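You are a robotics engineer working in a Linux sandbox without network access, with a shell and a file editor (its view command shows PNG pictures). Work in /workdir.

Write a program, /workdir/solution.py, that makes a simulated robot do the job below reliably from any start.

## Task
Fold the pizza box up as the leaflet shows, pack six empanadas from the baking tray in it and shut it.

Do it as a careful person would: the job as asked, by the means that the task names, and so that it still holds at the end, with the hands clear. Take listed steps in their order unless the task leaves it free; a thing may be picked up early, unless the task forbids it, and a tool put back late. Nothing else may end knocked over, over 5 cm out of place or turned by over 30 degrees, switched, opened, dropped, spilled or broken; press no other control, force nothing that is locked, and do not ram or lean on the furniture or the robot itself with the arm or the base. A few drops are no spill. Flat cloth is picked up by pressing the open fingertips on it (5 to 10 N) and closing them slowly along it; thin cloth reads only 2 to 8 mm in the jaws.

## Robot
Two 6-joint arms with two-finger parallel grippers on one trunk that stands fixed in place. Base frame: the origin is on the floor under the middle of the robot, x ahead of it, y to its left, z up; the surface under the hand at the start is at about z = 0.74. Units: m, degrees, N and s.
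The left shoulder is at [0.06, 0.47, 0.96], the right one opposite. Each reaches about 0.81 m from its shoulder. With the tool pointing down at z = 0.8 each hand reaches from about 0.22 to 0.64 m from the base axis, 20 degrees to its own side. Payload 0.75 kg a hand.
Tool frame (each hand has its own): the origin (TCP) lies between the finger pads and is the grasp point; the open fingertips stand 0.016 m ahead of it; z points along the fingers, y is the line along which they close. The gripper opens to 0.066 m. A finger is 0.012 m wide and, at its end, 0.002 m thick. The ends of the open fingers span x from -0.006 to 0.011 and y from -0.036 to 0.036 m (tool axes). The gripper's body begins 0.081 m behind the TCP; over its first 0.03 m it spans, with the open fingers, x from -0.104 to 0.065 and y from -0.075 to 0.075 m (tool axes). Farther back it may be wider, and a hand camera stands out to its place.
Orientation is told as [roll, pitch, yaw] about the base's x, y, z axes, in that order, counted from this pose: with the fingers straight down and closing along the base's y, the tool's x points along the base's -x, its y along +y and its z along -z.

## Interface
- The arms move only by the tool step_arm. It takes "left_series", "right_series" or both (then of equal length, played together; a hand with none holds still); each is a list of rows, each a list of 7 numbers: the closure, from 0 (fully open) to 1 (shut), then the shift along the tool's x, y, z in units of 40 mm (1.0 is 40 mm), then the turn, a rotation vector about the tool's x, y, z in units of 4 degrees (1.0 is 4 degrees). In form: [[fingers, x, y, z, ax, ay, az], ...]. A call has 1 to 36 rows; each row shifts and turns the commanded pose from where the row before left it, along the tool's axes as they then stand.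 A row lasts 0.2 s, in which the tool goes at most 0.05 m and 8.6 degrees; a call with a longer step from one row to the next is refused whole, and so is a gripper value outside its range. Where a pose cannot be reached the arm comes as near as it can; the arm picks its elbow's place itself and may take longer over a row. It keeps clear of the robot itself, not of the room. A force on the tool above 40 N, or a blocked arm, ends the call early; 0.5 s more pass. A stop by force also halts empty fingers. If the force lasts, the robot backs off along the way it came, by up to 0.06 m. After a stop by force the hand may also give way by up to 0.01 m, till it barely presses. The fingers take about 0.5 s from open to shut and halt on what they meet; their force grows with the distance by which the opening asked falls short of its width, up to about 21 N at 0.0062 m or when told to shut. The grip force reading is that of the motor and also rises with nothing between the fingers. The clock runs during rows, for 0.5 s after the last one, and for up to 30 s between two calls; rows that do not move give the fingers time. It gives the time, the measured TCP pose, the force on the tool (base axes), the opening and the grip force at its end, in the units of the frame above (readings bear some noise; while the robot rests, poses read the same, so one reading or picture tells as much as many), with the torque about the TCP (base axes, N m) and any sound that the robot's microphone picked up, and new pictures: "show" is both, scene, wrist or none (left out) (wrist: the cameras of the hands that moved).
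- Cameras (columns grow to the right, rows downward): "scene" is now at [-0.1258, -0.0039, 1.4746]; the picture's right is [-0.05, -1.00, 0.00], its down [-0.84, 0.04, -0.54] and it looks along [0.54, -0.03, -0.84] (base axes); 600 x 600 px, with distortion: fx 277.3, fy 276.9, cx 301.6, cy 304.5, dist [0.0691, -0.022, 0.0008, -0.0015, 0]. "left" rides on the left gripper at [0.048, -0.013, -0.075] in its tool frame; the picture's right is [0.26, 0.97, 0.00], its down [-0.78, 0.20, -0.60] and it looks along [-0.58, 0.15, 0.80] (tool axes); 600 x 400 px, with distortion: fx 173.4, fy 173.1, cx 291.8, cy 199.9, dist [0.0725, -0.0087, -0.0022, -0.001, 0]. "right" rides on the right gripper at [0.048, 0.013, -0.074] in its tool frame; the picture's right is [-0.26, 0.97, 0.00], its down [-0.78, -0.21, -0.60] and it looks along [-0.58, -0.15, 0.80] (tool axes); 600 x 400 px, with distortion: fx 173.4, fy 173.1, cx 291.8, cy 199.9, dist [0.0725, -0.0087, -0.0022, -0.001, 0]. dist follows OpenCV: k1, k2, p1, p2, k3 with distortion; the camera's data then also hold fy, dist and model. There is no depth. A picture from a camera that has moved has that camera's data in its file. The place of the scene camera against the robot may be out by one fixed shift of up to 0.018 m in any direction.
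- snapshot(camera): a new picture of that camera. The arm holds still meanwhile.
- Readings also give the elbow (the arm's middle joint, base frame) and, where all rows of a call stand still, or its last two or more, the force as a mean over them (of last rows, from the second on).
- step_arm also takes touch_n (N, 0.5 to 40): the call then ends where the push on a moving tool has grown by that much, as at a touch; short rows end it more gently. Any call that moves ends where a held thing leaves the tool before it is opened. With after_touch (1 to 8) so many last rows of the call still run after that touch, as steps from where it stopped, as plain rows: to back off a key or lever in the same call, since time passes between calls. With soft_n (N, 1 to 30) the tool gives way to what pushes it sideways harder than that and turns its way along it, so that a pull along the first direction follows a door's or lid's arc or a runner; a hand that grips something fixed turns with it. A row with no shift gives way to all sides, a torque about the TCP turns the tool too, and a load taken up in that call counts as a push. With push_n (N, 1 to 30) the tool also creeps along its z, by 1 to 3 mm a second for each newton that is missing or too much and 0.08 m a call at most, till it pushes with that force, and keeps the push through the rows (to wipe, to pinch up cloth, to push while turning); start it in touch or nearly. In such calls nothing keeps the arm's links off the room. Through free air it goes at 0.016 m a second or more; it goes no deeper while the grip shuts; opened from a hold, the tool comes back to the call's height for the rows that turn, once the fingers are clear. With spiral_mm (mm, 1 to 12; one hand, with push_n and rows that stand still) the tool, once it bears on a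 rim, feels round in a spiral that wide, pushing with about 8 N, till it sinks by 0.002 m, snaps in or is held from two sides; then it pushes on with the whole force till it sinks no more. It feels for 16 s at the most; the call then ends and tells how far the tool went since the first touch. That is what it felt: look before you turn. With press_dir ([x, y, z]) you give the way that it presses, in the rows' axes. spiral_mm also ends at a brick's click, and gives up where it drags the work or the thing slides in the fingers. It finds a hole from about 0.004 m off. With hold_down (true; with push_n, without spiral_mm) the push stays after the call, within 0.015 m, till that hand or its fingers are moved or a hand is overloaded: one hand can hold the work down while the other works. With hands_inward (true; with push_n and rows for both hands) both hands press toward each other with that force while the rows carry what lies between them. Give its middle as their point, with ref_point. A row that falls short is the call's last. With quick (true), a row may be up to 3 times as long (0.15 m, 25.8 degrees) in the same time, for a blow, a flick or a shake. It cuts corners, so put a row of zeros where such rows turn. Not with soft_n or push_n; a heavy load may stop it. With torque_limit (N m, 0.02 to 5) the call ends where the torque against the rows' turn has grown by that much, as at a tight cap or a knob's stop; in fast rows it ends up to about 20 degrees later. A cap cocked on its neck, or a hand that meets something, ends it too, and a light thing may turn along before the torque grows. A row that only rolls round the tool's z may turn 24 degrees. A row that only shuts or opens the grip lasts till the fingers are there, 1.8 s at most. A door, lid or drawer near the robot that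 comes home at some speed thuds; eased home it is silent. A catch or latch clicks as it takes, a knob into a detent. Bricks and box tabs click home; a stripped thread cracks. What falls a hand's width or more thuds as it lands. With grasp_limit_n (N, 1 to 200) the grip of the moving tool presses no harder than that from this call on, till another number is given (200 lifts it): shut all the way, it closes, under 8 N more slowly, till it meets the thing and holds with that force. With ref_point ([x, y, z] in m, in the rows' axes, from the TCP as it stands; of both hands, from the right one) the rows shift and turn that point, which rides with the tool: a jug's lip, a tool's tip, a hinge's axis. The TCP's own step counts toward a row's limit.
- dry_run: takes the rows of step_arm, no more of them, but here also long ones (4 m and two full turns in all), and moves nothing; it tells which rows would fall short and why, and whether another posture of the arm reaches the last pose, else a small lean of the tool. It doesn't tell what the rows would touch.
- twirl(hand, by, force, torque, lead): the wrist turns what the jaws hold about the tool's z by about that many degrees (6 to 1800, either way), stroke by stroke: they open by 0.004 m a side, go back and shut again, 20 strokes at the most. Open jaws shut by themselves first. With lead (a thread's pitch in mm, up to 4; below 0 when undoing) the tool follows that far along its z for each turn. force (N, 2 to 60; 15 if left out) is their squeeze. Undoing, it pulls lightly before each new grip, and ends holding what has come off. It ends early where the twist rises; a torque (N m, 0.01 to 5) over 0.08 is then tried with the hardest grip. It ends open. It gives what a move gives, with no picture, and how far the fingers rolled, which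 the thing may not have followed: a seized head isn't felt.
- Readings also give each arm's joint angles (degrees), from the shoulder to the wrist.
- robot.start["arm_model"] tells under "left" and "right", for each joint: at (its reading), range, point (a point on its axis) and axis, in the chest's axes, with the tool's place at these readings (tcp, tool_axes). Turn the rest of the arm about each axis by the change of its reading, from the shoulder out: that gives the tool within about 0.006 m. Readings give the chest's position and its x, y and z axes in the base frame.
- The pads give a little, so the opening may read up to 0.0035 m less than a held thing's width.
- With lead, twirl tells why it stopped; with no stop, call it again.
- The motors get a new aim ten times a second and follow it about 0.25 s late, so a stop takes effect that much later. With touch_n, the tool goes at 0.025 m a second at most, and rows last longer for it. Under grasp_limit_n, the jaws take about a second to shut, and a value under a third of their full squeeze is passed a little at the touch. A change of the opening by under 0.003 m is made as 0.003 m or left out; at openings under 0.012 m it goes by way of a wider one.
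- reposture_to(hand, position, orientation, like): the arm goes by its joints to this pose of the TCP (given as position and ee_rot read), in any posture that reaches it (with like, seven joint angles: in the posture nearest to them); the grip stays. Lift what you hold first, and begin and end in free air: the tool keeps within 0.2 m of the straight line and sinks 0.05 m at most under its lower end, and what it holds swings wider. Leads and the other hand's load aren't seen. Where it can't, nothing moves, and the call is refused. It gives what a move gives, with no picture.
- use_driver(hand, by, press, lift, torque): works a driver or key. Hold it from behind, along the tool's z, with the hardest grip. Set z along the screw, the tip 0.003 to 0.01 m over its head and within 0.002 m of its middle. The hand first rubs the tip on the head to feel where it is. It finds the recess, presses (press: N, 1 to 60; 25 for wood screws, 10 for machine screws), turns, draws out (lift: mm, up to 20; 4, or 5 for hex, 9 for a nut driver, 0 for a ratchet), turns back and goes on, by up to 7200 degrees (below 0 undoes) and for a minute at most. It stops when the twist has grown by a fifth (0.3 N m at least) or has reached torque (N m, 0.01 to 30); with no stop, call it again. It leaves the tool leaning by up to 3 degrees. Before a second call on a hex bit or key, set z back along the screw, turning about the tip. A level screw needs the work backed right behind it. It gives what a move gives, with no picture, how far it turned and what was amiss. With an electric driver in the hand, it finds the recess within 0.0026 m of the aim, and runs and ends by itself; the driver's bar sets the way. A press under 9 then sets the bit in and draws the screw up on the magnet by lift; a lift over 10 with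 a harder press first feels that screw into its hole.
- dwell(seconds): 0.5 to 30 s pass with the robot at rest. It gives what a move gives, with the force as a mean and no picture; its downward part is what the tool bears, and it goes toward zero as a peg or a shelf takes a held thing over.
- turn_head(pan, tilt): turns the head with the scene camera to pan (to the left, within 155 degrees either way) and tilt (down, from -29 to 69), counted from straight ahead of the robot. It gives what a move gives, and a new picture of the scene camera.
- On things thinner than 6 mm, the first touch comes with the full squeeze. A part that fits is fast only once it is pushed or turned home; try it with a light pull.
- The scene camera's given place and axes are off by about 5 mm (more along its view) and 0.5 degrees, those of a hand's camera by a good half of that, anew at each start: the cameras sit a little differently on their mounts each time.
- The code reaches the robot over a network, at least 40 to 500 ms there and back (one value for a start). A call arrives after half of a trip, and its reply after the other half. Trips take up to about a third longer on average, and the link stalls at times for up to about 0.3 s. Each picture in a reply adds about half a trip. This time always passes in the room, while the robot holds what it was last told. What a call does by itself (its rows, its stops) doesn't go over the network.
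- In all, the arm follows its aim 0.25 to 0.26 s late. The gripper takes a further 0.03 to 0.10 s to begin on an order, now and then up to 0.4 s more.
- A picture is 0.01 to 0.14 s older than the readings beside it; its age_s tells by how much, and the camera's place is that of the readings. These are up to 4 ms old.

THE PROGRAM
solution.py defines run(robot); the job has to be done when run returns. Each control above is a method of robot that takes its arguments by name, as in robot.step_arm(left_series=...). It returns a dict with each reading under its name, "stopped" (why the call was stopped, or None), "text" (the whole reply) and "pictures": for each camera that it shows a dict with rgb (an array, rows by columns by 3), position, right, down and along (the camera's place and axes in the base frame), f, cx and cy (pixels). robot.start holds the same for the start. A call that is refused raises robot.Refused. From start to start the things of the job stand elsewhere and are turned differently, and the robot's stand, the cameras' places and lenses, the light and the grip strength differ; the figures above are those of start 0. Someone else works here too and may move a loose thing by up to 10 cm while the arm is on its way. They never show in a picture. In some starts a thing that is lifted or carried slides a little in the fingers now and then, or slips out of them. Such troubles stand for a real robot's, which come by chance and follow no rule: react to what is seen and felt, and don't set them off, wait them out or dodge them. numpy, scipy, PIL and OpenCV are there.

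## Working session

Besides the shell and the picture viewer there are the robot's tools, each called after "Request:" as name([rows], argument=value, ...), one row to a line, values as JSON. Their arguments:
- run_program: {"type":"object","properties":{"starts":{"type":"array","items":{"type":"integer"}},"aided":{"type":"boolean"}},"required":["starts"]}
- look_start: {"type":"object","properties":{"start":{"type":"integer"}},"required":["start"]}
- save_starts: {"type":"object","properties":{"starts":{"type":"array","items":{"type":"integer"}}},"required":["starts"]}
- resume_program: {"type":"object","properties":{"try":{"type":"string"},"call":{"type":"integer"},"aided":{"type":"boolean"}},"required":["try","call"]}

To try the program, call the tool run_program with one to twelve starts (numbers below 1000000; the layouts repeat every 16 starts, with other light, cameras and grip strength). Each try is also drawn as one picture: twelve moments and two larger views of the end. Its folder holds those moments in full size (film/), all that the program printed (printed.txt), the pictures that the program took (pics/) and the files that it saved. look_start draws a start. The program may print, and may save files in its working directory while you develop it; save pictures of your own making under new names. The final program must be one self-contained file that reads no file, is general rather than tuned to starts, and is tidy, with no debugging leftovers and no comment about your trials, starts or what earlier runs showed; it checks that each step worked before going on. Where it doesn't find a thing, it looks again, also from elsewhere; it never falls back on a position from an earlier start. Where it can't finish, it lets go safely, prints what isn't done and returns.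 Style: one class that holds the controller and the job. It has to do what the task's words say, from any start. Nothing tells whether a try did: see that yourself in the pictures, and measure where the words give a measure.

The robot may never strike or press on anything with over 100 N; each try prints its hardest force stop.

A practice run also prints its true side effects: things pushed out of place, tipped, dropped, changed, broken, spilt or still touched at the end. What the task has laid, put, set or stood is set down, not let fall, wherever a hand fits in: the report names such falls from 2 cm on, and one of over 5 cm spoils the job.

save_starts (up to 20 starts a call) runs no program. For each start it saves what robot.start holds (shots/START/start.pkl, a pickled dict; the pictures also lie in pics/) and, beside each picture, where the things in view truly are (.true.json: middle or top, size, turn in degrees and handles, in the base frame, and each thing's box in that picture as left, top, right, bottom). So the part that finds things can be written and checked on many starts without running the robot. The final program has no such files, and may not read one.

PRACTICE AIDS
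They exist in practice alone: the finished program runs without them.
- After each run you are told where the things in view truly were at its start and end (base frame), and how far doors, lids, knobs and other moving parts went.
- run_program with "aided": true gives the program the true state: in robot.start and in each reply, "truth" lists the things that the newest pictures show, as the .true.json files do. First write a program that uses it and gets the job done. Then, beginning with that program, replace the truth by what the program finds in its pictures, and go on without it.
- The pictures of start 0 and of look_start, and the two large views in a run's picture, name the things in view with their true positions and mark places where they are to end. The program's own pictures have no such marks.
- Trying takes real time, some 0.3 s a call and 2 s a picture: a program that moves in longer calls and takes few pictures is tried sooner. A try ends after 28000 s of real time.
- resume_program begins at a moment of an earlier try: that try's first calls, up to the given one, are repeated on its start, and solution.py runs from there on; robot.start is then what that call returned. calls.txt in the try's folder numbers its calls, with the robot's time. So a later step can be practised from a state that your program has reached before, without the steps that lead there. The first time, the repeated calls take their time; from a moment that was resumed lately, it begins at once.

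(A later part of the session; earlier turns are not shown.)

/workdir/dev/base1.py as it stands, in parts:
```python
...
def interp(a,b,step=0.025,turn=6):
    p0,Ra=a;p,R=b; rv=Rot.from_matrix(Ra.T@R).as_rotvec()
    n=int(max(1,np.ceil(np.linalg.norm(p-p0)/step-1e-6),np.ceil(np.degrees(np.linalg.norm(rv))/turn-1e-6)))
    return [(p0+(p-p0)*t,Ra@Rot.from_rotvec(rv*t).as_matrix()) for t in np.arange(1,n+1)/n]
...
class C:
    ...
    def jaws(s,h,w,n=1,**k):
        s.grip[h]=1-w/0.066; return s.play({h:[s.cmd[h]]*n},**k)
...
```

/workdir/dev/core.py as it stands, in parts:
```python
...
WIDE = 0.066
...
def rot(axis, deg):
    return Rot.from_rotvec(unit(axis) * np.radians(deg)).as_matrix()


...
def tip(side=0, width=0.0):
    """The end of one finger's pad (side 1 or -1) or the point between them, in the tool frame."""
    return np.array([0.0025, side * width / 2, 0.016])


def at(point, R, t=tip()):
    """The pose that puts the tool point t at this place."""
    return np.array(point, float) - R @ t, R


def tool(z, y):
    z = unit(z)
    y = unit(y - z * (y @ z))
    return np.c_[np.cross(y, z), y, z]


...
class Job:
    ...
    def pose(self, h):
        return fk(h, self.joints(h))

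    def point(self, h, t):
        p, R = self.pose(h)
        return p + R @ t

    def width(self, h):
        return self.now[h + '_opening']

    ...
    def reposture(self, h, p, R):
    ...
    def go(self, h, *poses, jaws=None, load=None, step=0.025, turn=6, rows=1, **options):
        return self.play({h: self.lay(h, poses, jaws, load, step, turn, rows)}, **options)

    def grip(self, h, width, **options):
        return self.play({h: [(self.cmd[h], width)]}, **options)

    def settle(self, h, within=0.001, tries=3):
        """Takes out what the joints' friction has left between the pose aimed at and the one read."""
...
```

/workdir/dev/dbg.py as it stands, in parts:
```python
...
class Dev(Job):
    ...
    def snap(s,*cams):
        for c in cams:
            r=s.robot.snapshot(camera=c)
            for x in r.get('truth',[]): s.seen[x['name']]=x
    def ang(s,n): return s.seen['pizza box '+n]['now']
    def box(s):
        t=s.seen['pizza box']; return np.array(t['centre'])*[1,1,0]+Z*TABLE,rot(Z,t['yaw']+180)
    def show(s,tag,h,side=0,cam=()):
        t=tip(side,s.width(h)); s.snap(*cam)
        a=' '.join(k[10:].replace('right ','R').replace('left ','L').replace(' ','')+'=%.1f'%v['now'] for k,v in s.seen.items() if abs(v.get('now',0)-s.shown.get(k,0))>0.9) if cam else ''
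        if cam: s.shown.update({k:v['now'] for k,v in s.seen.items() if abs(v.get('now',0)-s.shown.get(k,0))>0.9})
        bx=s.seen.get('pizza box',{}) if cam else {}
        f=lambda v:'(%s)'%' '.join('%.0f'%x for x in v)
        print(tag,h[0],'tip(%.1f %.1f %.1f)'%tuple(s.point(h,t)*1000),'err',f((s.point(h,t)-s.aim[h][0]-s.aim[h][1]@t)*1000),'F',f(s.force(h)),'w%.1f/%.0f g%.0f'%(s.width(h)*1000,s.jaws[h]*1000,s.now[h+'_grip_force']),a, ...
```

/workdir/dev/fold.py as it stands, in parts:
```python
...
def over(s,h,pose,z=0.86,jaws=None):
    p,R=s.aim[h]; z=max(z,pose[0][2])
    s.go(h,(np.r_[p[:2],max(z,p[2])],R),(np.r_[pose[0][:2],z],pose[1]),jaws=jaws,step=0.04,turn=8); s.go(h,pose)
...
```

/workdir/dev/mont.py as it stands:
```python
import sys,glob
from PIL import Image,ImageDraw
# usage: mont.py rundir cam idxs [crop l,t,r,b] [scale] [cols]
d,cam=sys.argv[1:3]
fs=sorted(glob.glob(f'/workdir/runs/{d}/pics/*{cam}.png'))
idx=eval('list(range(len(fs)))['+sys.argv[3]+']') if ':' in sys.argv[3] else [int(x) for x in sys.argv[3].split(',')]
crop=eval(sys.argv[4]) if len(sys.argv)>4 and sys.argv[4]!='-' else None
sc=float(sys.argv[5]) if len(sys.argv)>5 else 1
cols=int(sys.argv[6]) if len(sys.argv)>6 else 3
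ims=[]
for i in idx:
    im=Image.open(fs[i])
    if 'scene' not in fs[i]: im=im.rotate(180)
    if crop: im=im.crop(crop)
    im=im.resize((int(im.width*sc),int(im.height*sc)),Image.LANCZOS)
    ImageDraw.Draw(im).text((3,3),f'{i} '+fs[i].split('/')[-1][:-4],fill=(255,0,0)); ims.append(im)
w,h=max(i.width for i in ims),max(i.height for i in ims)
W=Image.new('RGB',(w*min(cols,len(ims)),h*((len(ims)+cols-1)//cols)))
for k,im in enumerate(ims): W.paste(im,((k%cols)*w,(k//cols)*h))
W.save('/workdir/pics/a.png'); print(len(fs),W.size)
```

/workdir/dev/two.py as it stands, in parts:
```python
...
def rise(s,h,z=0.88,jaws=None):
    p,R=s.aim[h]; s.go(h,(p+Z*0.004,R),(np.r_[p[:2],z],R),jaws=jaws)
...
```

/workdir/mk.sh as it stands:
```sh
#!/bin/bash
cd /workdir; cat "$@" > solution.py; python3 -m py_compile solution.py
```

Request:
resume_program(try="040_start0", call=599, aided=true)

```text
start 0: the program ran to its end; ended at 808 s after 7 calls; force stops 0; side effects: pizza box is still touched; pizza box front is still touched; pizza box inner is still touched; picture: runs/047_start0/film.png
truly, at the start (base frame, m): pizza box middle [0.43, -0.1, 0.741], turned -180.0 degrees; empanada middle [0.49, 0.329, 0.757], turned -161.0 degrees; pizza box inside top [0.43, -0.102, 0.743], turned -180.0 degrees; empanada middle [0.427, 0.233, 0.757], turned 10.0 degrees; empanada middle [0.407, 0.307, 0.757], turned 21.0 degrees; empanada middle [0.51, 0.255, 0.757], turned 18.0 degrees; empanada middle [0.593, 0.277, 0.757], turned -168.0 degrees; empanada middle [0.574, 0.351, 0.757], turned 8.0 degrees; pizza box right side middle [0.299, -0.1, 0.741], turned to 0.0 degrees (shut 90.0, open 0.0); baking tray middle [0.5, 0.292, 0.746], turned -75.0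 degrees; pizza box right front ear middle [0.299, 0.037, 0.741], turned to -0.0 degrees (shut 90.0, open 0.0); pizza box front wall middle [0.43, 0.036, 0.741], turned to -0.0 degrees (shut 90.0, open 0.0); pizza box wall top middle [0.43, 0.064, 0.741], turned to 0.0 degrees (shut 90.0, open 0.0); pizza box inner wall middle [0.43, 0.091, 0.741], turned to 0.0 degrees (shut 90.0, open 0.0); pizza box right back ear middle [0.299, -0.236, 0.741], turned to 0.0 degrees (shut 90.0, open 0.0); pizza box back wall middle [0.43, -0.237, 0.741], turned to -0.0 degrees (shut 90.0, open 0.0)
truly, at the end (base frame, m): pizza box middle [0.427, -0.099, 0.741], turned -165.0 degrees; empanada middle [0.49, 0.329, 0.757], turned -161.0 degrees; pizza box inside top [0.427, -0.1, 0.743], turned -165.0 degrees; empanada middle [0.427, 0.233, 0.757], turned 10.0 degrees; empanada middle [0.407, 0.307, 0.757], turned 21.0 degrees; empanada middle [0.51, 0.255, 0.757], turned 18.0 degrees; empanada middle [0.593, 0.277, 0.757], turned -168.0 degrees; empanada middle [0.574, 0.351, 0.757], turned 8.0 degrees; pizza box wall top middle [0.399, 0.005, 0.792], turned to 67.6 degrees (shut 90.0, open 0.0); pizza box inner wall middle [0.4, 0.003, 0.769], turned to 112.4 degrees (shut 90.0, open 0.0); pizza box front wall middle [0.398, 0.009, 0.766], turned to 90.3 degrees (shut 90.0, open 0.0); pizza box left side middle [0.53, -0.071, 0.766], turned to 88.2 degrees (shut 90.0, open 0.0); pizza box left front ear middle [0.474, 0.026, 0.767], turned to 89.8 degrees (shut 90.0, open 0.0); pizza box right side middle [0.323, -0.127, 0.766], turned to 88.3 degrees (shut 90.0, open 0.0); pizza box back wall middle [0.462, -0.23, 0.742], turned to 0.1 degrees (shut 90.0, open 0.0); pizza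 box left back ear middle [0.571, -0.2, 0.766], turned to -11.0 degrees (shut 90.0, open 0.0)
truly, parts that move: pizza box right side turns from 90 (shut) to 0 (open) degrees: 0 at the start, 0 to 88.3 on the way, 88.3 at the end; pizza box right front ear turns from 90 (shut) to 0 (open) degrees: -0 at the start, -0 to 89.8 on the way, 89.7 at the end; pizza box front wall turns from 90 (shut) to 0 (open) degrees: -0 at the start, -0 to 90.4 on the way, 90.3 at the end; pizza box wall top turns from 90 (shut) to 0 (open) degrees: 0 at the start, 0 to 68.9 on the way, 67.6 at the end; pizza box inner wall turns from 90 (shut) to 0 (open) degrees: 0 at the start, 0 to 112.4 on the way, 112.4 at the end; pizza box right back ear turns from 90 (shut) to 0 (open) degrees: 0 at the start, -12.8 to 0 on the way, -12.8 at the end; pizza box back wall turns from 90 (shut) to 0 (open) degrees: -0 at the start, -0 to 0.1 on the way, 0.1 at the end; pizza box left side turns from 90 (shut) to 0 (open) degrees: 88.3 at the start, 88.2 to 88.3 on the way, 88.2 at the end
{'name': 'pizza box', 'centre': [0.383, -0.118, 0.741], 'size': [0.213, 0.223, 0.003], 'yaw': -179.0}
{'name': 'pizza box wall top', 'centre': [0.38, -0.01, 0.792], 'pivot': [0.38, -0.006, 0.79], 'now': 68.9}
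{'name': 'pizza box inner wall', 'centre': [0.38, -0.013, 0.769], 'handles': [[0.38, -0.013, 0.753]], 'pivot': [0.38, -0.013, 0.793], 'now': 111.1}
{'name': 'pizza box front wall', 'centre': [0.38, -0.006, 0.766], 'pivot': [0.38, -0.006, 0.741], 'now': 90.1}
{'name': 'pizza box back wall', 'centre': [0.386, -0.254, 0.741], 'pivot': [0.385, -0.229, 0.741], 'now': 0.1}
  >> ["right hand out of reach, approached as far as the arm can: row 2 (row 2: the arm can't take that pose from thi"]
look r tip(443.9 -130.2 742.5) err (1 7 -27) F (-15 -8 19) w63.8/66 g0 walltop=67.9 innerwall=112.0 frontwall=90.1 Rfrontear=89.7 Rside=88.3 Lside=88.3 Rbackear=-12.8 Lbackear=-11.0 Lfrontear=89.7 (426 -100) -165.0 
look r tip(450.5 -90.6 741.9) err (8 6 -23) F (-5 -3 16) w65.7/66 g0  (427 -99) -165.0
```

```bash
cd /workdir; python3 dev/mont.py 047_start0 right -3,-2,-1 - 1.2 2
```

```text
3 (1440, 960)
```

View /workdir/pics/a.png

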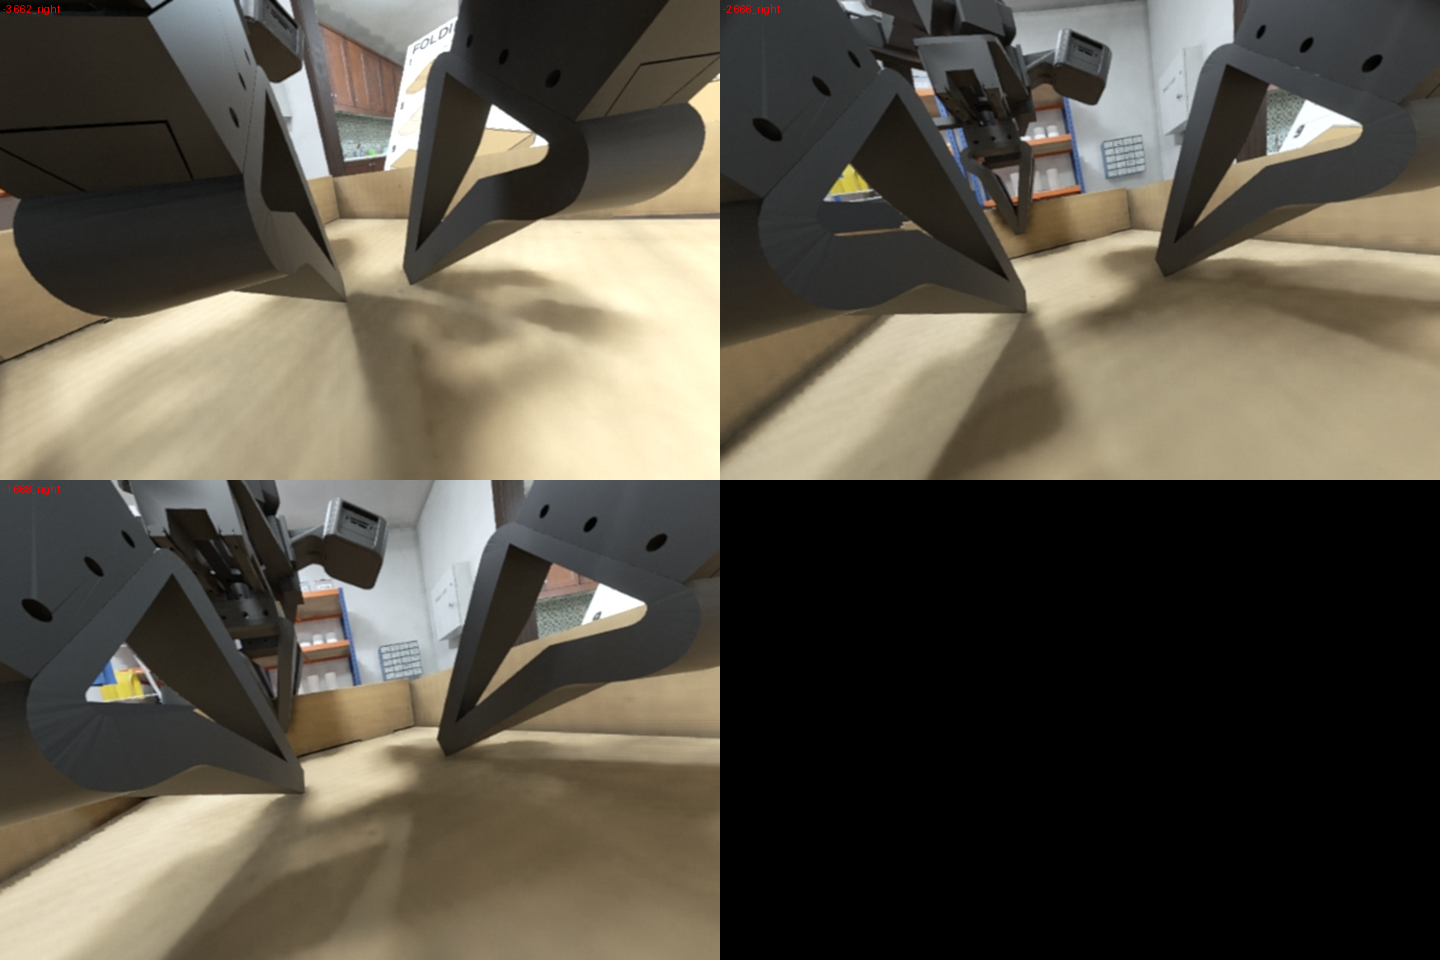

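```bash
cd /workdir; python3 - <<'E'
from PIL import Image
import glob
a=Image.open(sorted(glob.glob('runs/047_start0/pics/*right.png'))[-1]).rotate(180).crop((230,160,370,240)).resize((980,560),Image.BICUBIC)
b=Image.open('runs/040_start0/pics/655_left.png').rotate(180).crop((240,240,340,400)).resize((400,640),Image.BICUBIC)
c=Image.open('runs/040_start0/pics/653_left.png').rotate(180).crop((240,240,340,400)).resize((400,640),Image.BICUBIC)
W=Image.new('RGB',(1000,1200)); W.paste(a,(0,0)); W.paste(b,(0,560)); W.paste(c,(420,560)); W.save('pics/a.png')
E
ls pics | head -50; cat dev/mosaic.py
```

```text
a.png
all.png
b.png
from bundle import *
from PIL import Image
acc=[];ws=[]
x0,x1,y0,y1=-0.03,0.17,-0.43,0.23
for st in res:
    cb=np.array(pickle.load(open(f'../runs/005_start{st}/cal.pkl','rb'))['box']['centre'])
    for h in SG:
        F=[f for f in res[st] if f['d']['h']==h]
        sg=np.r_[[0.05]*6,[0.003]*3,[0.006]*3,[0.05]*6,[0.02]*6,[0.02]*6]*(np.repeat([1,1,1,0,0],6)+1e-6)
        r=least_squares(lambda z:np.r_[np.concatenate(resid(h,F,z*sg)),z*3],np.zeros(30),loss='cauchy'); x=r.x*sg
        for f,rr in zip(F,resid(h,F,x)):
            if np.median(abs(rr))>0.7: continue
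            c=Cam(f['d']['pic']); p,R=model(h,f['d'],x); c.pos=p-cb*[1,1,0]; c.R=R.T
            for sx in (1,-1):
                im=ortho(c,*((x0,x1) if sx>0 else (-x1,-x0)),y0,y1,0.743,0.0004)[:500,:1650]
                if sx<0: im=im[::-1]
                X,Y=np.meshgrid(sx*(x1-np.arange(500)*0.0004),y1-np.arange(1650)*0.0004,indexing='ij')
                d2=(X-c.pos[0])**2+(Y-c.pos[1])**2+(c.pos[2]-0.743)**2
                dark=cv2.dilate(cv2.morphologyEx((im.mean(2)<75).astype('u1'),cv2.MORPH_OPEN,np.ones((15,15))),np.ones((21,21)))
                w=((c.pos[2]-0.743)/d2**1.5)**4*(1-dark)
                if not acc: acc=[0,0]
                acc[0]=acc[0]+im*w[...,None];acc[1]=acc[1]+w
im=np.ascontiguousarray((acc[0]/(acc[1][...,None]+1e-9)).astype('u1'))
for a,b in zip(HALF[:-1],HALF[1:]):
    cv2.circle(im,(int((y1-a[1])/0.0004),int((x1-a[0])/0.0004)),2,(255,0,0),-1)
for y in np.arange(-0.4,0.23,0.05): cv2.putText(im,'%d'%round(y*1000),(int((y1-y)/0.0004),495),0,0.4,(0,0,255)); cv2.line(im,(int((y1-y)/0.0004),480),(int((y1-y)/0.0004),500),(0,0,255))
Image.fromarray(im).save('../pics/a.png')
```

View /workdir/pics/a.png

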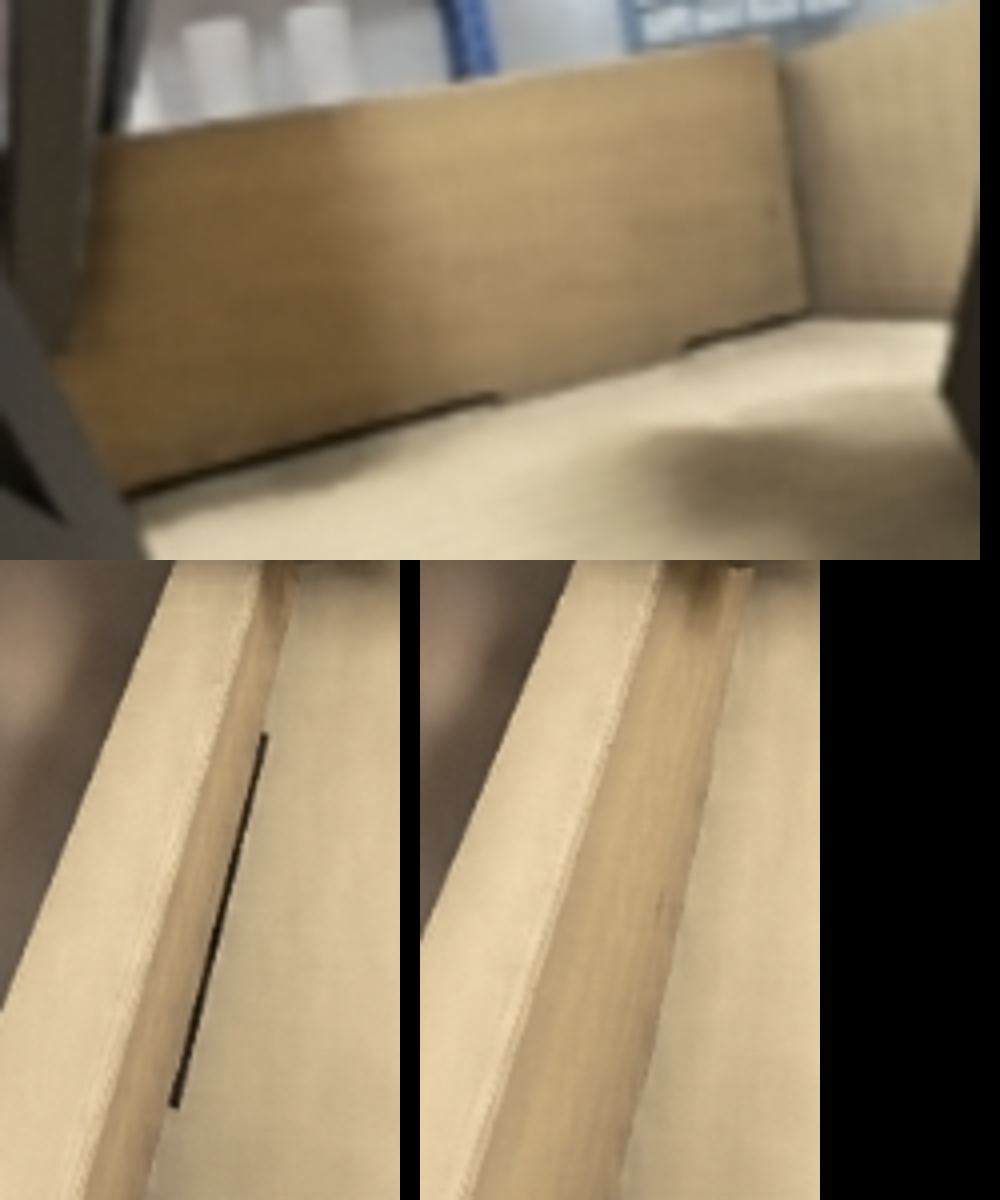

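```bash
cd /workdir/dev; cat pnp.py bundle.py; cat geo.py; sed -e 's/x0,x1,y0,y1=.*/x0,x1,y0,y1=0.02,0.12,0.08,0.23/' -e 's/0.0004/0.000125/g' -e 's/\[:500,:1650\]/[:800,:1200]/' -e 's/np.arange(500)/np.arange(800)/' -e 's/np.arange(1650)/np.arange(1200)/' -e 's/np.arange(-0.4,0.23,0.05)/np.arange(0.08,0.23,0.005)/' -e 's/495/795/; s/,480)/,770)/; s/,500)/,800)/' mosaic.py > mos2.py; time python3 mos2.py | tail -3
```

```text
import numpy as np,cv2,pickle
from scipy.spatial.transform import Rotation as Rot
from scipy.ndimage import map_coordinates
from geo import *
from kin import *
# half outline (x>0), from the front to the back, mm
HALF=np.array([(0,214.8),(41,214.8),(43,218.4),(75,218.4),(77,214.8),(103,214.8),(106,168),(109,164.8),(143.6,164.8),(154,146.8),(154,108),(156,108),(156,-109),(154,-109),(154,-146),(143.6,-164.8),(109,-164.8),(102,-171),(112,-173),(122,-178),(136,-194),(143,-212),(143,-350.5),(102.5,-366),(102,-372),(97,-373),(86,-414),(0,-414)],float)/1000
def segs(H):
    P=np.vstack([H,(H*[-1,1])[::-1][1:-1]]); return P,np.roll(P,-1,0)
def samples(H,ds=0.004):
    A,B=segs(H); out=[]
    for i,(a,b) in enumerate(zip(A,B)):
        L=np.linalg.norm(b-a)
        if L<0.008: continue
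        n=max(1,int((L-0.004)/ds))
        for t in (np.arange(n)+.5)/n:
            t=(0.002+t*(L-0.004))/L; d=(b-a)/L
            out.append((*(a+t*(b-a)),-d[1],d[0],i,t))
    return np.array(out)
def project(c,q):
    z=np.maximum(q[:,2],1e-3);x=q[:,0]/z;y=q[:,1]/z;r2=np.minimum(x*x+y*y,6)
    k1,k2,p1,p2,k3=c.d; g=1+k1*r2+k2*r2*r2
    uv=np.c_[c.K[0,0]*(x*g+2*p1*x*y+p2*(r2+2*x*x))+c.K[0,2],c.K[1,1]*(y*g+p1*(r2+2*y*y)+2*p2*x*y)+c.K[1,2]]
    uv[(q[:,2]<0.01)|(r2>=5)]=-999
    return uv
def fit(c,T,S,ranges=(28,20,14,8,5,3,3),top=0.0015,prior=(0.015,0.07)):
    """T=(R,t): box->world. returns corrected camera (R rows, pos)"""
    gray=np.log(cv2.GaussianBlur(c.rgb.astype('f').mean(2),(0,0),0.7)+8)
    P=np.c_[S[:,:2],np.full(len(S),top)]@T[0].T+T[1]; N=np.c_[S[:,2:4],np.zeros(len(S))]@T[0].T
    D=np.cross(N,[0,0,1.])
    x=np.zeros(6); H,W=gray.shape
    def pr(x,P): return project(c,(P-c.pos-x[:3])@(c.R@Rot.from_rotvec(x[3:]).as_matrix().T).T)
    for rg in ranges:
        uv=pr(x,P); t=pr(x,P+D*1e-3)-uv; t/=np.linalg.norm(t,axis=1)[:,None]+1e-9
        n=np.c_[-t[:,1],t[:,0]]; n*=np.sign(((pr(x,P+N*1e-3)-uv)*n).sum(1))[:,None]
        k=np.arange(-rg-2,rg+2.1,0.5); G=uv[:,None]+n[:,None]*k[None,:,None]
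        v=sum(map_coordinates(gray,[G[...,1]+o*t[:,1:2],G[...,0]+o*t[:,0:1]],order=1,cval=np.nan) for o in (-1,0,1))/3
        g=v[:,:-4]-v[:,4:]; lo=np.log(75)
        g=np.where((np.nan_to_num(np.minimum(v[:,4:],np.roll(v,-3,1)[:,4:]))>lo)&(np.nan_to_num(v[:,:-4])>np.log(140)),np.nan_to_num(g),0)
        kk=k[2:-2]; j=np.argmax(np.minimum(g,0.35)*np.exp(-0.5*(kk/rg)**2)+0.2*g,1); j=np.clip(j,1,len(kk)-2); i=np.arange(len(S))
        a,b,d=g[i,j-1],g[i,j],g[i,j+1]; off=kk[j]+0.5*np.clip(0.5*(a-d)/np.minimum(a-2*b+d,-1e-6),-1,1)
        ok=(b>0.08)&(a>0)&(d>0); tgt=uv+n*off[:,None]
        for it in range(4):
            u=pr(x,P); r=((tgt-u)*n).sum(1)
            J=np.array([((pr(x+e*1e-5,P)-u)*n).sum(1)/1e-5 for e in np.eye(6)]).T
            sg=max(0.4,rg/5); w=ok/(1+(r/sg)**2)/sg**2
            Pi=np.diag([prior[0]**-2]*3+[prior[1]**-2]*3)*4
            A=J.T@(J*w[:,None])+Pi; x=x+np.linalg.solve(A,J.T@(w*r)-Pi@x)
    good=ok&(abs(r)<1.2)
    return dict(x=x,n=good.sum(),nok=ok.sum(),rms=np.sqrt(np.mean(r[good]**2)),cov=np.linalg.inv(A),uv=u,tgt=tgt,ok=ok,good=good,r=r,nrm=n,P=P,
                R=c.R@Rot.from_rotvec(x[3:]).as_matrix().T,pos=c.pos+x[:3])
if __name__=='__main__':
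    from PIL import Image
    np.set_printoptions(precision=1,suppress=True,linewidth=160)
    S=samples(HALF); res={}
    for st in (0,12,3):
        D=pickle.load(open(f'../runs/005_start{st}/cal.pkl','rb')); T=(np.eye(3),np.array(D['box']['centre'])+[0,0,0.0005])
        ims=[]
        for d in D['data']:
            if d['pic'] is None: continue
            c=Cam(d['pic']); f=fit(c,T,S); f['d']=d; res.setdefault(st,[]).append(f)
            if st==0: print(d['h'][0],np.degrees(d['q']),f['x'][:3]*1000,np.degrees(f['x'][3:]),f['n'],f['nok'],round(f['rms'],2),np.sqrt(np.diag(f['cov']))[:3]*1000)
            im=c.rgb.copy()
            for u,g in zip(f['uv'],f['good']): cv2.circle(im,tuple(int(round(a)) for a in u),1,(0,200,0) if g else (255,0,0),-1)
            ims.append(im)
        if st==0: Image.fromarray(np.vstack([np.hstack(ims[i:i+3]) for i in (0,6,18)])).save('../pics/a.png')
    pickle.dump(res,open('pnp.pkl','wb'))
from pnp import *
from scipy.optimize import least_squares
np.set_printoptions(precision=2,suppress=True,linewidth=170)
res=pickle.load(open('pnp.pkl','rb')); S=samples(HALF)
def lever(h,q):
    P,R,pts,ax=frames(h,q); lw=(np.cross(pts[3]-pts,[0,0,-1.])*ax).sum(1);lp=(np.cross(P-pts,[0,0,-1.])*ax).sum(1)
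    return np.array([0,lw[1],lw[2],lp[3],lp[4],0])
def model(h,d,x):
    q=ik(h,*d['pose']); dr=np.clip((d['qs'][-1]-d['q'])/np.radians(0.3),-1,1)
    lv=lever(h,q)
    p,R=fk(h,q+x[:6]+x[12:18]*lv+x[18:24]*dr+x[24:30]*np.tanh(lv/0.01))
    c=d['pic']; p0,Rm=d['pose']
    cp=Rm.T@(c['position']-p0)+x[6:9]; cR=Rot.from_rotvec(x[9:12]).as_matrix()@Rm.T@np.array([c['right'],c['down'],c['along']]).T
    return p+R@cp,R@cR
def resid(h,F,x):
    out=[]
    for f in F:
        p,R=model(h,f['d'],x); g=f['good']
        u=project(Cam(f['d']['pic']),(f['P'][g]-p)@R); out.append(((f['tgt'][g]-u)*f['nrm'][g]).sum(1))
    return out
if __name__=='__main__':
  for st in res:
    for h in SG:
        F=[f for f in res[st] if f['d']['h']==h]
        for name,use in (('off',[1,1,0,0,0]),('all',[1,1,1,1,0])):
            sg=np.r_[[0.05]*6,[0.003]*3,[0.006]*3,[0.05]*6,[0.02]*6,[0.02]*6]*(np.repeat(use,6)+1e-6)
            r=least_squares(lambda z:np.r_[np.concatenate(resid(h,F,z*sg)),z*3],np.zeros(30),loss='cauchy'); x=r.x*sg
            print(st,h,name,'rms %.2f med %.2f'%(np.std(r.fun),np.median(abs(r.fun))),np.degrees(x[:6]),x[6:9]*1000,np.degrees(x[9:12]),*[np.degrees(x[6*k:6*k+6]) for k in (2,3,4) if use[k]])
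import numpy as np, cv2, json, pickle
from scipy.spatial.transform import Rotation as Rot
class Cam:
    def __init__(s,p):
        s.pos=np.array(p['position'],float)
        s.R=np.array([p['right'],p['down'],p['along']],float)
        s.K=np.array([[p['f'],0,p['cx']],[0,p.get('fy',p['f']),p['cy']],[0,0,1.]])
        s.d=np.array(p.get('dist',[0]*5),float)
        s.rgb=p.get('rgb')
    def proj(s,P):
        P=np.atleast_2d(np.array(P,float)); c=(P-s.pos)@s.R.T
        return cv2.projectPoints(c.reshape(-1,1,3),np.zeros(3),np.zeros(3),s.K,s.d)[0].reshape(-1,2)
    def rays(s,uv):
        uv=np.array(uv,float).reshape(-1,1,2)
        n=cv2.undistortPointsIter(uv,s.K,s.d,None,None,(3,40,1e-9)).reshape(-1,2)
        return np.c_[n,np.ones(len(n))]@s.R
    def onz(s,uv,z):
        r=s.rays(uv); return s.pos+r*((z-s.pos[2])/r[:,2:3])
def load(png):
    from PIL import Image
    p=json.load(open(png.replace('.png','.json'))); p['rgb']=np.array(Image.open(png).convert('RGB')); return Cam(p)
def start(i): return pickle.load(open(f'/workdir/shots/{i}/start.pkl','rb'))
def ortho(c,x0,x1,y0,y1,z,res=0.001):
    xs=np.arange(x1,x0,-res); ys=np.arange(y1,y0,-res)
    X,Y=np.meshgrid(xs,ys,indexing='ij')
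    P=np.c_[X.ravel(),Y.ravel(),np.full(X.size,z)]
    q=(P-c.pos)@c.R.T
    ok=q[:,2]>0.01
    x=q[:,0]/np.maximum(q[:,2],1e-3);y=q[:,1]/np.maximum(q[:,2],1e-3);r2=x*x+y*y
    k1,k2,p1,p2,k3=c.d
    g=1+k1*r2+k2*r2*r2
    u=c.K[0,0]*(x*g+2*p1*x*y+p2*(r2+2*x*x))+c.K[0,2];v=c.K[1,1]*(y*g+p1*(r2+2*y*y)+2*p2*x*y)+c.K[1,2]
    u[~ok|(r2>5)]=-10
    return cv2.remap(c.rgb,u.reshape(X.shape).astype('f'),v.reshape(X.shape).astype('f'),cv2.INTER_CUBIC)
real	0m37.264s
user	1m0.631s
sys	0m2.530s
```

View /workdir/pics/a.png

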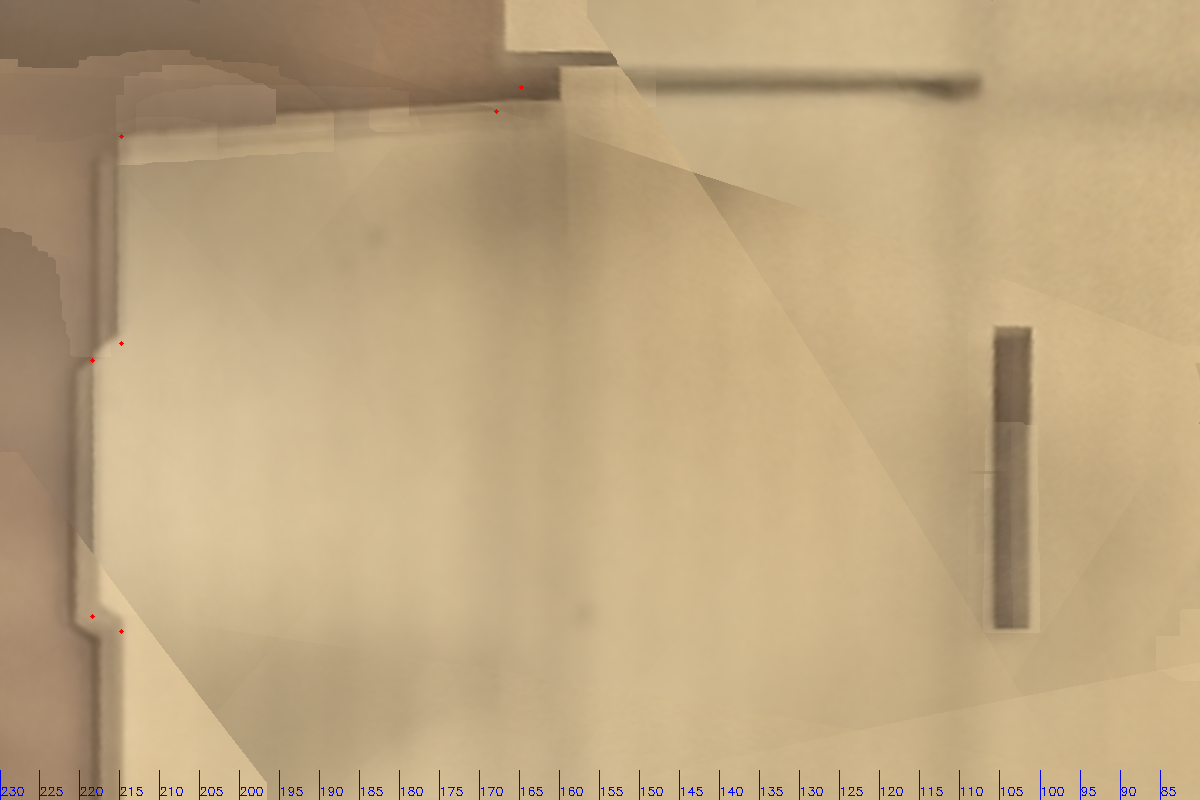

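```bash
cd /workdir; tail -12 runs/043_start0/calls.txt; cat > dev/t.py <<'E'
def run(robot):
    s=Dev(robot); h='left'; s.verbose=False
    s.jaws[h]=0.010; s.jaws['right']=0.03
    s.show('start',h,1,['left','scene'])
    p,R=s.aim[h]; t=tip()
    s.go(h,(p,R),load=(Z*6,t),rows=3); s.show('down',h,0,[h])
    for w in (0.009,0.008,0.007,0.006,0.005,0.004,0.002):
        s.go(h,(p,R),jaws=[w],load=(Z*6,t),rows=5); s.show('w',h,0,[h])
    s.go(h,(p,R),load=(Z*20,t),rows=3); s.show('down',h,0,[h])
    s.go(h,(p,R),rows=3)
    s.grip(h,0.03); rise(s,h); s.show('done',h,0,[h,'scene'])
E
./mk.sh dev/core.py dev/dbg.py dev/fold.py dev/two.py dev/t.py
```

```text
599 798.3 s step_arm
600 798.7 s snapshot
601 800.5 s step_arm
602 800.9 s snapshot
603 802.5 s step_arm
604 803.0 s snapshot
605 804.4 s step_arm
606 804.8 s snapshot
607 806.4 s step_arm
608 808.6 s step_arm
609 809.0 s snapshot
610 809.6 s snapshot
```

Request:
resume_program(try="043_start0", call=604, aided=true)

```text
start 0: the program ran to its end; ended at 833 s after 25 calls; force stops 0; side effects: pizza box is still touched; picture: runs/048_start0/film.png
truly, at the start (base frame, m): pizza box middle [0.43, -0.1, 0.741], turned -180.0 degrees; empanada middle [0.49, 0.329, 0.757], turned -161.0 degrees; pizza box inside top [0.43, -0.102, 0.743], turned -180.0 degrees; empanada middle [0.427, 0.233, 0.757], turned 10.0 degrees; empanada middle [0.407, 0.307, 0.757], turned 21.0 degrees; empanada middle [0.51, 0.255, 0.757], turned 18.0 degrees; empanada middle [0.593, 0.277, 0.757], turned -168.0 degrees; empanada middle [0.574, 0.351, 0.757], turned 8.0 degrees; pizza box right side middle [0.299, -0.1, 0.741], turned to 0.0 degrees (shut 90.0, open 0.0); baking tray middle [0.5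, 0.292, 0.746], turned -75.0 degrees; pizza box right front ear middle [0.299, 0.037, 0.741], turned to -0.0 degrees (shut 90.0, open 0.0); pizza box front wall middle [0.43, 0.036, 0.741], turned to -0.0 degrees (shut 90.0, open 0.0); pizza box wall top middle [0.43, 0.064, 0.741], turned to 0.0 degrees (shut 90.0, open 0.0); pizza box inner wall middle [0.43, 0.091, 0.741], turned to 0.0 degrees (shut 90.0, open 0.0); pizza box right back ear middle [0.299, -0.236, 0.741], turned to 0.0 degrees (shut 90.0, open 0.0); pizza box back wall middle [0.43, -0.237, 0.741], turned to -0.0 degrees (shut 90.0, open 0.0)
truly, at the end (base frame, m): pizza box middle [0.382, -0.111, 0.741], turned -180.0 degrees; empanada middle [0.49, 0.329, 0.757], turned -161.0 degrees; pizza box inside top [0.382, -0.113, 0.743], turned -180.0 degrees; empanada middle [0.427, 0.233, 0.757], turned 10.0 degrees; empanada middle [0.407, 0.307, 0.757], turned 21.0 degrees; empanada middle [0.51, 0.255, 0.757], turned 18.0 degrees; empanada middle [0.593, 0.277, 0.757], turned -168.0 degrees; empanada middle [0.574, 0.351, 0.757], turned 8.0 degrees; pizza box right side middle [0.275, -0.112, 0.766], turned to 88.1 degrees (shut 90.0, open 0.0); pizza box inner wall middle [0.381, 0.008, 0.796], turned to 65.9 degrees (shut 90.0, open 0.0); pizza box back wall middle [0.383, -0.247, 0.741], turned to 0.1 degrees (shut 90.0, open 0.0); pizza box wall top middle [0.381, 0.031, 0.784], turned to 41.1 degrees (shut 90.0, open 0.0); pizza box left side middle [0.49, -0.11, 0.766], turned to 86.3 degrees (shut 90.0, open 0.0); pizza box front wall middle [0.381, 0.016, 0.761], turned to 51.7 degrees (shut 90.0, open 0.0); pizza box right front ear middle [0.303, -0.001, 0.767], turned to 85.8 degrees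 (shut 90.0, open 0.0); pizza box right back ear middle [0.27, -0.247, 0.766], turned to -12.8 degrees (shut 90.0, open 0.0)
truly, parts that move: pizza box right side turns from 90 (shut) to 0 (open) degrees: 0 at the start, 0 to 89.2 on the way, 88.1 at the end; pizza box right front ear turns from 90 (shut) to 0 (open) degrees: -0 at the start, -0 to 107.7 on the way, 85.8 at the end; pizza box front wall turns from 90 (shut) to 0 (open) degrees: -0 at the start, -0 to 91.7 on the way, 51.7 at the end; pizza box wall top turns from 90 (shut) to 0 (open) degrees: 0 at the start, 0 to 79.2 on the way, 41.1 at the end; pizza box inner wall turns from 90 (shut) to 0 (open) degrees: 0 at the start, 0 to 110.8 on the way, 65.9 at the end; pizza box right back ear turns from 90 (shut) to 0 (open) degrees: 0 at the start, -12.9 to 0 on the way, -12.8 at the end; pizza box back wall turns from 90 (shut) to 0 (open) degrees: -0 at the start, -0 to 0.1 on the way, 0.1 at the end; pizza box left side turns from 90 (shut) to 0 (open) degrees: 84.3 at the start, 83.2 to 89.2 on the way, 86.3 at the end
start l tip(361.5 1.7 754.2) err (0 0 0) F (8 -11 2) w12.9/10 g10 innerwall=105.9 frontwall=90.2 walltop=69.0 Rfrontear=89.8 Lfrontear=89.8 Rside=88.9 Lside=88.3 Rbackear=-12.8 (382 -110) -180.0 
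down l tip(361.7 -3.9 753.9) err (0 1 -0) F (8 -10 3) w11.2/10 g5 innerwall=107.5 (382 -110) -180.0 
w l tip(361.7 -3.8 753.9) err (0 1 -0) F (8 -10 3) w11.1/9 g6  (382 -110) -180.0 
w l tip(361.6 -3.4 753.9) err (-0 1 -0) F (-3 8 1) w9.9/8 g7 innerwall=109.2 (382 -110) -180.0 
w l tip(361.5 -3.0 753.8) err (-0 2 -0) F (3 -1 3) w9.0/7 g7 innerwall=110.7 (382 -111) -180.0 
w l tip(361.5 -2.9 753.8) err (-0 2 -0) F (2 -3 3) w8.8/6 g8  (382 -111) -180.0 
w l tip(361.5 -3.0 753.8) err (-0 2 -0) F (3 -1 1) w8.7/5 g13  (382 -111) -180.0 
w l tip(361.5 -3.0 753.8) err (-0 2 -0) F (2 -1 1) w8.7/4 g12  (382 -111) -180.0 
w l tip(361.6 -3.0 753.8) err (-0 2 -0) F (2 -0 2) w8.5/2 g21  (382 -111) -180.0 
down l tip(361.8 -2.9 753.8) err (0 2 -0) F (-2 7 19) w8.5/2 g21  (382 -111) -180.0 
done l tip(360.2 -9.0 876.6) err (-1 -4 13) F (1 0 -5) w30.4/30 g0 innerwall=65.9 frontwall=51.7 walltop=41.1 Rfrontear=85.8 Lfrontear=84.4 Lside=86.3 (382 -111) -180.0
```

```bash
cd /workdir; tail -12 runs/046_start0/calls.txt; cat > dev/t.py <<'E'
def run(robot):
    s=Dev(robot); h='left'; s.verbose=False
    s.jaws[h]=0.002; s.jaws['right']=0.03
    s.show('start',h,1,['left','scene'])
    p,R=s.aim[h]; t=tip()
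    s.go(h,(p-Y*0.003,R),jaws=[0.024],rows=3); s.show('open',h,0,[h])
    s.go(h,(p-Y*0.004-Z*0.008,R),jaws=[0.027],rows=3); s.show('down',h,0,[h])
    s.go(h,(p-Y*0.004-Z*0.016,R),jaws=[0.029],rows=3); s.show('down',h,0,[h])
    for w in (0.02,0.014,0.008,0.002):
        s.go(h,(p-Z*0.016+Y*(0.022-max(w+0.006,0.009))/2,R),jaws=[w],rows=5); s.show('w',h,0,[h])
    p,R=s.aim[h]
    for F in (-5,-10):
        s.go(h,(p,R),load=(Z*F,t),rows=3); s.show('up',h,0,[h])
    s.go(h,(p,R),rows=3)
    s.grip(h,0.03); rise(s,h); s.show('done',h,0,[h,'scene'])
E
./mk.sh dev/core.py dev/dbg.py dev/fold.py dev/two.py dev/t.py
```

```text
604 807.3 s snapshot
605 809.2 s step_arm
606 809.6 s snapshot
607 811.5 s step_arm
608 811.9 s snapshot
609 813.3 s step_arm
610 813.8 s snapshot
611 815.3 s step_arm
612 816.6 s step_arm
613 819.0 s step_arm
614 819.4 s snapshot
615 820.0 s snapshot
```

Request:
resume_program(try="046_start0", call=610, aided=true)

```text
start 0: the program ran to its end; ended at 844 s after 25 calls; force stops 0; side effects: pizza box is still touched; picture: runs/049_start0/film.png
truly, at the start (base frame, m): pizza box middle [0.43, -0.1, 0.741], turned -180.0 degrees; empanada middle [0.49, 0.329, 0.757], turned -161.0 degrees; pizza box inside top [0.43, -0.102, 0.743], turned -180.0 degrees; empanada middle [0.427, 0.233, 0.757], turned 10.0 degrees; empanada middle [0.407, 0.307, 0.757], turned 21.0 degrees; empanada middle [0.51, 0.255, 0.757], turned 18.0 degrees; empanada middle [0.593, 0.277, 0.757], turned -168.0 degrees; empanada middle [0.574, 0.351, 0.757], turned 8.0 degrees; pizza box right side middle [0.299, -0.1, 0.741], turned to 0.0 degrees (shut 90.0, open 0.0); baking tray middle [0.5, 0.292, 0.746], turned -75.0 degrees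; pizza box right front ear middle [0.299, 0.037, 0.741], turned to -0.0 degrees (shut 90.0, open 0.0); pizza box front wall middle [0.43, 0.036, 0.741], turned to -0.0 degrees (shut 90.0, open 0.0); pizza box wall top middle [0.43, 0.064, 0.741], turned to 0.0 degrees (shut 90.0, open 0.0); pizza box inner wall middle [0.43, 0.091, 0.741], turned to 0.0 degrees (shut 90.0, open 0.0); pizza box right back ear middle [0.299, -0.236, 0.741], turned to 0.0 degrees (shut 90.0, open 0.0); pizza box back wall middle [0.43, -0.237, 0.741], turned to -0.0 degrees (shut 90.0, open 0.0)
truly, at the end (base frame, m): pizza box middle [0.383, -0.117, 0.741], turned -179.0 degrees; empanada middle [0.49, 0.329, 0.757], turned -161.0 degrees; pizza box inside top [0.383, -0.119, 0.743], turned -179.0 degrees; empanada middle [0.427, 0.233, 0.757], turned 10.0 degrees; empanada middle [0.407, 0.307, 0.757], turned 21.0 degrees; empanada middle [0.51, 0.255, 0.757], turned 18.0 degrees; empanada middle [0.593, 0.277, 0.757], turned -168.0 degrees; empanada middle [0.574, 0.351, 0.757], turned 8.0 degrees; pizza box inner wall middle [0.381, 0.002, 0.799], turned to 38.3 degrees (shut 90.0, open 0.0); pizza box right side middle [0.276, -0.119, 0.766], turned to 88.1 degrees (shut 90.0, open 0.0); pizza box wall top middle [0.38, 0.024, 0.784], turned to 57.8 degrees (shut 90.0, open 0.0); pizza box back wall middle [0.386, -0.253, 0.741], turned to 0.1 degrees (shut 90.0, open 0.0); pizza box left side middle [0.491, -0.115, 0.766], turned to 86.3 degrees (shut 90.0, open 0.0); pizza box front wall middle [0.38, 0.01, 0.761], turned to 52.1 degrees (shut 90.0, open 0.0); pizza box right front ear middle [0.303, -0.008, 0.767], turned to 85.9 degrees (shut 90.0, open 0.0); pizza box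 right back ear middle [0.273, -0.254, 0.766], turned to -12.8 degrees (shut 90.0, open 0.0)
truly, parts that move: pizza box right side turns from 90 (shut) to 0 (open) degrees: 0 at the start, 0 to 90.2 on the way, 88.1 at the end; pizza box right front ear turns from 90 (shut) to 0 (open) degrees: -0 at the start, -0 to 107.7 on the way, 85.9 at the end; pizza box front wall turns from 90 (shut) to 0 (open) degrees: -0 at the start, -0 to 91.7 on the way, 52.1 at the end; pizza box wall top turns from 90 (shut) to 0 (open) degrees: 0 at the start, 0 to 98.4 on the way, 57.8 at the end; pizza box inner wall turns from 90 (shut) to 0 (open) degrees: 0 at the start, 0 to 67.7 on the way, 38.3 at the end; pizza box right back ear turns from 90 (shut) to 0 (open) degrees: 0 at the start, -12.9 to 0 on the way, -12.8 at the end; pizza box back wall turns from 90 (shut) to 0 (open) degrees: -0 at the start, -0 to 0.8 on the way, 0.1 at the end; pizza box left side turns from 90 (shut) to 0 (open) degrees: 84.3 at the start, 83.1 to 90.2 on the way, 86.3 at the end
start l tip(357.6 -5.3 763.4) err (0 0 0) F (5 -10 3) w19.5/2 g19 walltop=96.5 innerwall=62.1 frontwall=89.1 Rfrontear=89.6 Rside=90.2 Lfrontear=89.6 Lside=90.0 Rbackear=-12.8 (382 -117) -179.0 
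open l tip(358.6 -17.6 765.2) err (1 1 2) F (-6 7 1) w25.5/24 g4 walltop=94.5 innerwall=54.2 (382 -117) -179.0 
down l tip(359.1 -19.3 765.4) err (1 -0 10) F (-12 17 4) w26.1/27 g5 walltop=92.8 frontwall=90.4 Lfrontear=91.3 (383 -117) -179.0 
down l tip(361.4 -21.1 763.0) err (4 -2 16) F (-12 18 9) w29.9/29 g5 walltop=91.8 innerwall=51.8 (383 -117) -179.0 
w l tip(363.2 -17.9 760.9) err (5 -1 14) F (9 -12 0) w21.5/20 g6 walltop=95.2 innerwall=62.2 (383 -118) -179.0 
w l tip(363.3 -16.8 761.0) err (5 -3 14) F (9 -13 -1) w19.9/14 g20 innerwall=63.2 frontwall=88.8 Lfrontear=89.5 (384 -118) -179.0 
w l tip(363.3 -16.6 761.1) err (5 -6 14) F (10 -17 -3) w19.8/8 g20  (384 -118) -179.0 
w l tip(363.0 -16.2 761.5) err (5 -8 14) F (12 -20 -6) w19.4/2 g19 innerwall=65.3 (384 -118) -179.0 
up l tip(362.7 -16.0 761.5) err (5 -7 14) F (13 -23 -12) w19.2/2 g18 walltop=94.1 (383 -118) -179.0 
up l tip(362.6 -15.6 763.9) err (5 -7 17) F (14 -23 -15) w19.1/2 g18 innerwall=67.0 (383 -117) -179.0 1
done l tip(364.0 -7.3 874.4) err (6 1 10) F (1 -2 -6) w29.9/30 g0 walltop=57.8 innerwall=38.3 frontwall=52.1 Rfrontear=85.9 Rside=88.1 Lfrontear=84.5 Lside=86.3 (383 -117) -179.0
```

```bash
cd /workdir; cat > dev/t.py <<'E'
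def roll(s,h,x=-0.02,deep=0.002):
    s.snap(h,'scene'); c,B=s.box(); n=B@Y; ax=np.cross(n,Z); side=-1
    RR=lambda a: rot(ax,a)@tool(-Z,-n*side)
    K=c+B@np.array([x,0.111,0.0015]); H=K+Z*0.049; dirn=lambda a: n*np.cos(np.radians(a))+Z*np.sin(np.radians(a))
    I=tip(side,WIDE); a0=min(60,s.ang('front wall'))-12
    first=[at(K+dirn(a)*0.088+dirn(a-90)*0.004,RR(-25),I) for a in np.linspace(a0,90,6)]
    over(s,h,(first[0][0]+n*0.03,first[0][1]),z=0.88,jaws=WIDE); s.go(h,*first,step=0.01); s.settle(h,tries=1)
    for a,r in ((120,0.042),(145,0.040),(160,0.038)):
        s.go(h,at(H+dirn(a)*r+dirn(a-90)*0.002,RR(-30),I),step=0.005,load=(dirn(a-90)*0.25/r,I))
    def to(dy,z,al,F,pre=0.001):
        P=H-n*dy+Z*z; w=(dy+0.0015)/np.cos(np.radians(al))
        s.go(h,at(P,RR(al),tip(side,w)),jaws=[w-pre],rows=4,load=(Z*F+n*1,tip(side,w))); s.show('in%d,%d F%d'%(dy*1000,z*1000,F),h,side,[h])
        return s.point(h,tip(side,s.width(h)))[2]-P[2]
    for a in ((0.036,0.012,-30,7),(0.026,0.008,-30,10),(0.020,0.005,-30,12),(0.020,deep,-30,13),(0.030,0.0,-25,9),(0.042,-0.002,-20,7)): to(*a)
    F=7
    for a in (15,28,40,50,60,68,74):
        a=np.radians(a); e=to(0.007+0.043*np.cos(a)+0.0015*np.sin(a),-0.043*np.sin(a)+0.0015*np.cos(a)+0.001,np.interp(a,[0,0.9],[-15,0]),F)
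        F=np.clip(F+400*e-0.5,1,16)
    for dy in (0.016,0.013,0.010,0.008,0.006,0.004,0.001):
        P=H-n*max(dy,0.0085)-Z*0.042; w=max(dy,0.0085)+0.0015
        s.go(h,at(P,RR(0),tip(side,w)),jaws=[dy+0.0005],rows=4,load=(Z*3,tip(side,w))); s.show('sh%d'%(dy*1000),h,side,[h])
    s.go(h,s.aim[h],rows=2); s.grip(h,0.03); rise(s,h); s.show('done',h,side,[h,'scene'])
def run(robot):
    s=Dev(robot); h='left'; s.verbose=False
    s.jaws['right']=0.03
    s.reposture(h,s.pose(h)[0]+[0,0.02,0.02],s.pose(h)[1])
    roll(s,'left')
E
./mk.sh dev/core.py dev/dbg.py dev/fold.py dev/two.py dev/t.py
cat > last.sh <<'E'
#!/bin/bash
cat $(ls -d /workdir/runs/* | tail -1)/printed.txt
E
chmod +x last.sh
```

```text
(no output)
```

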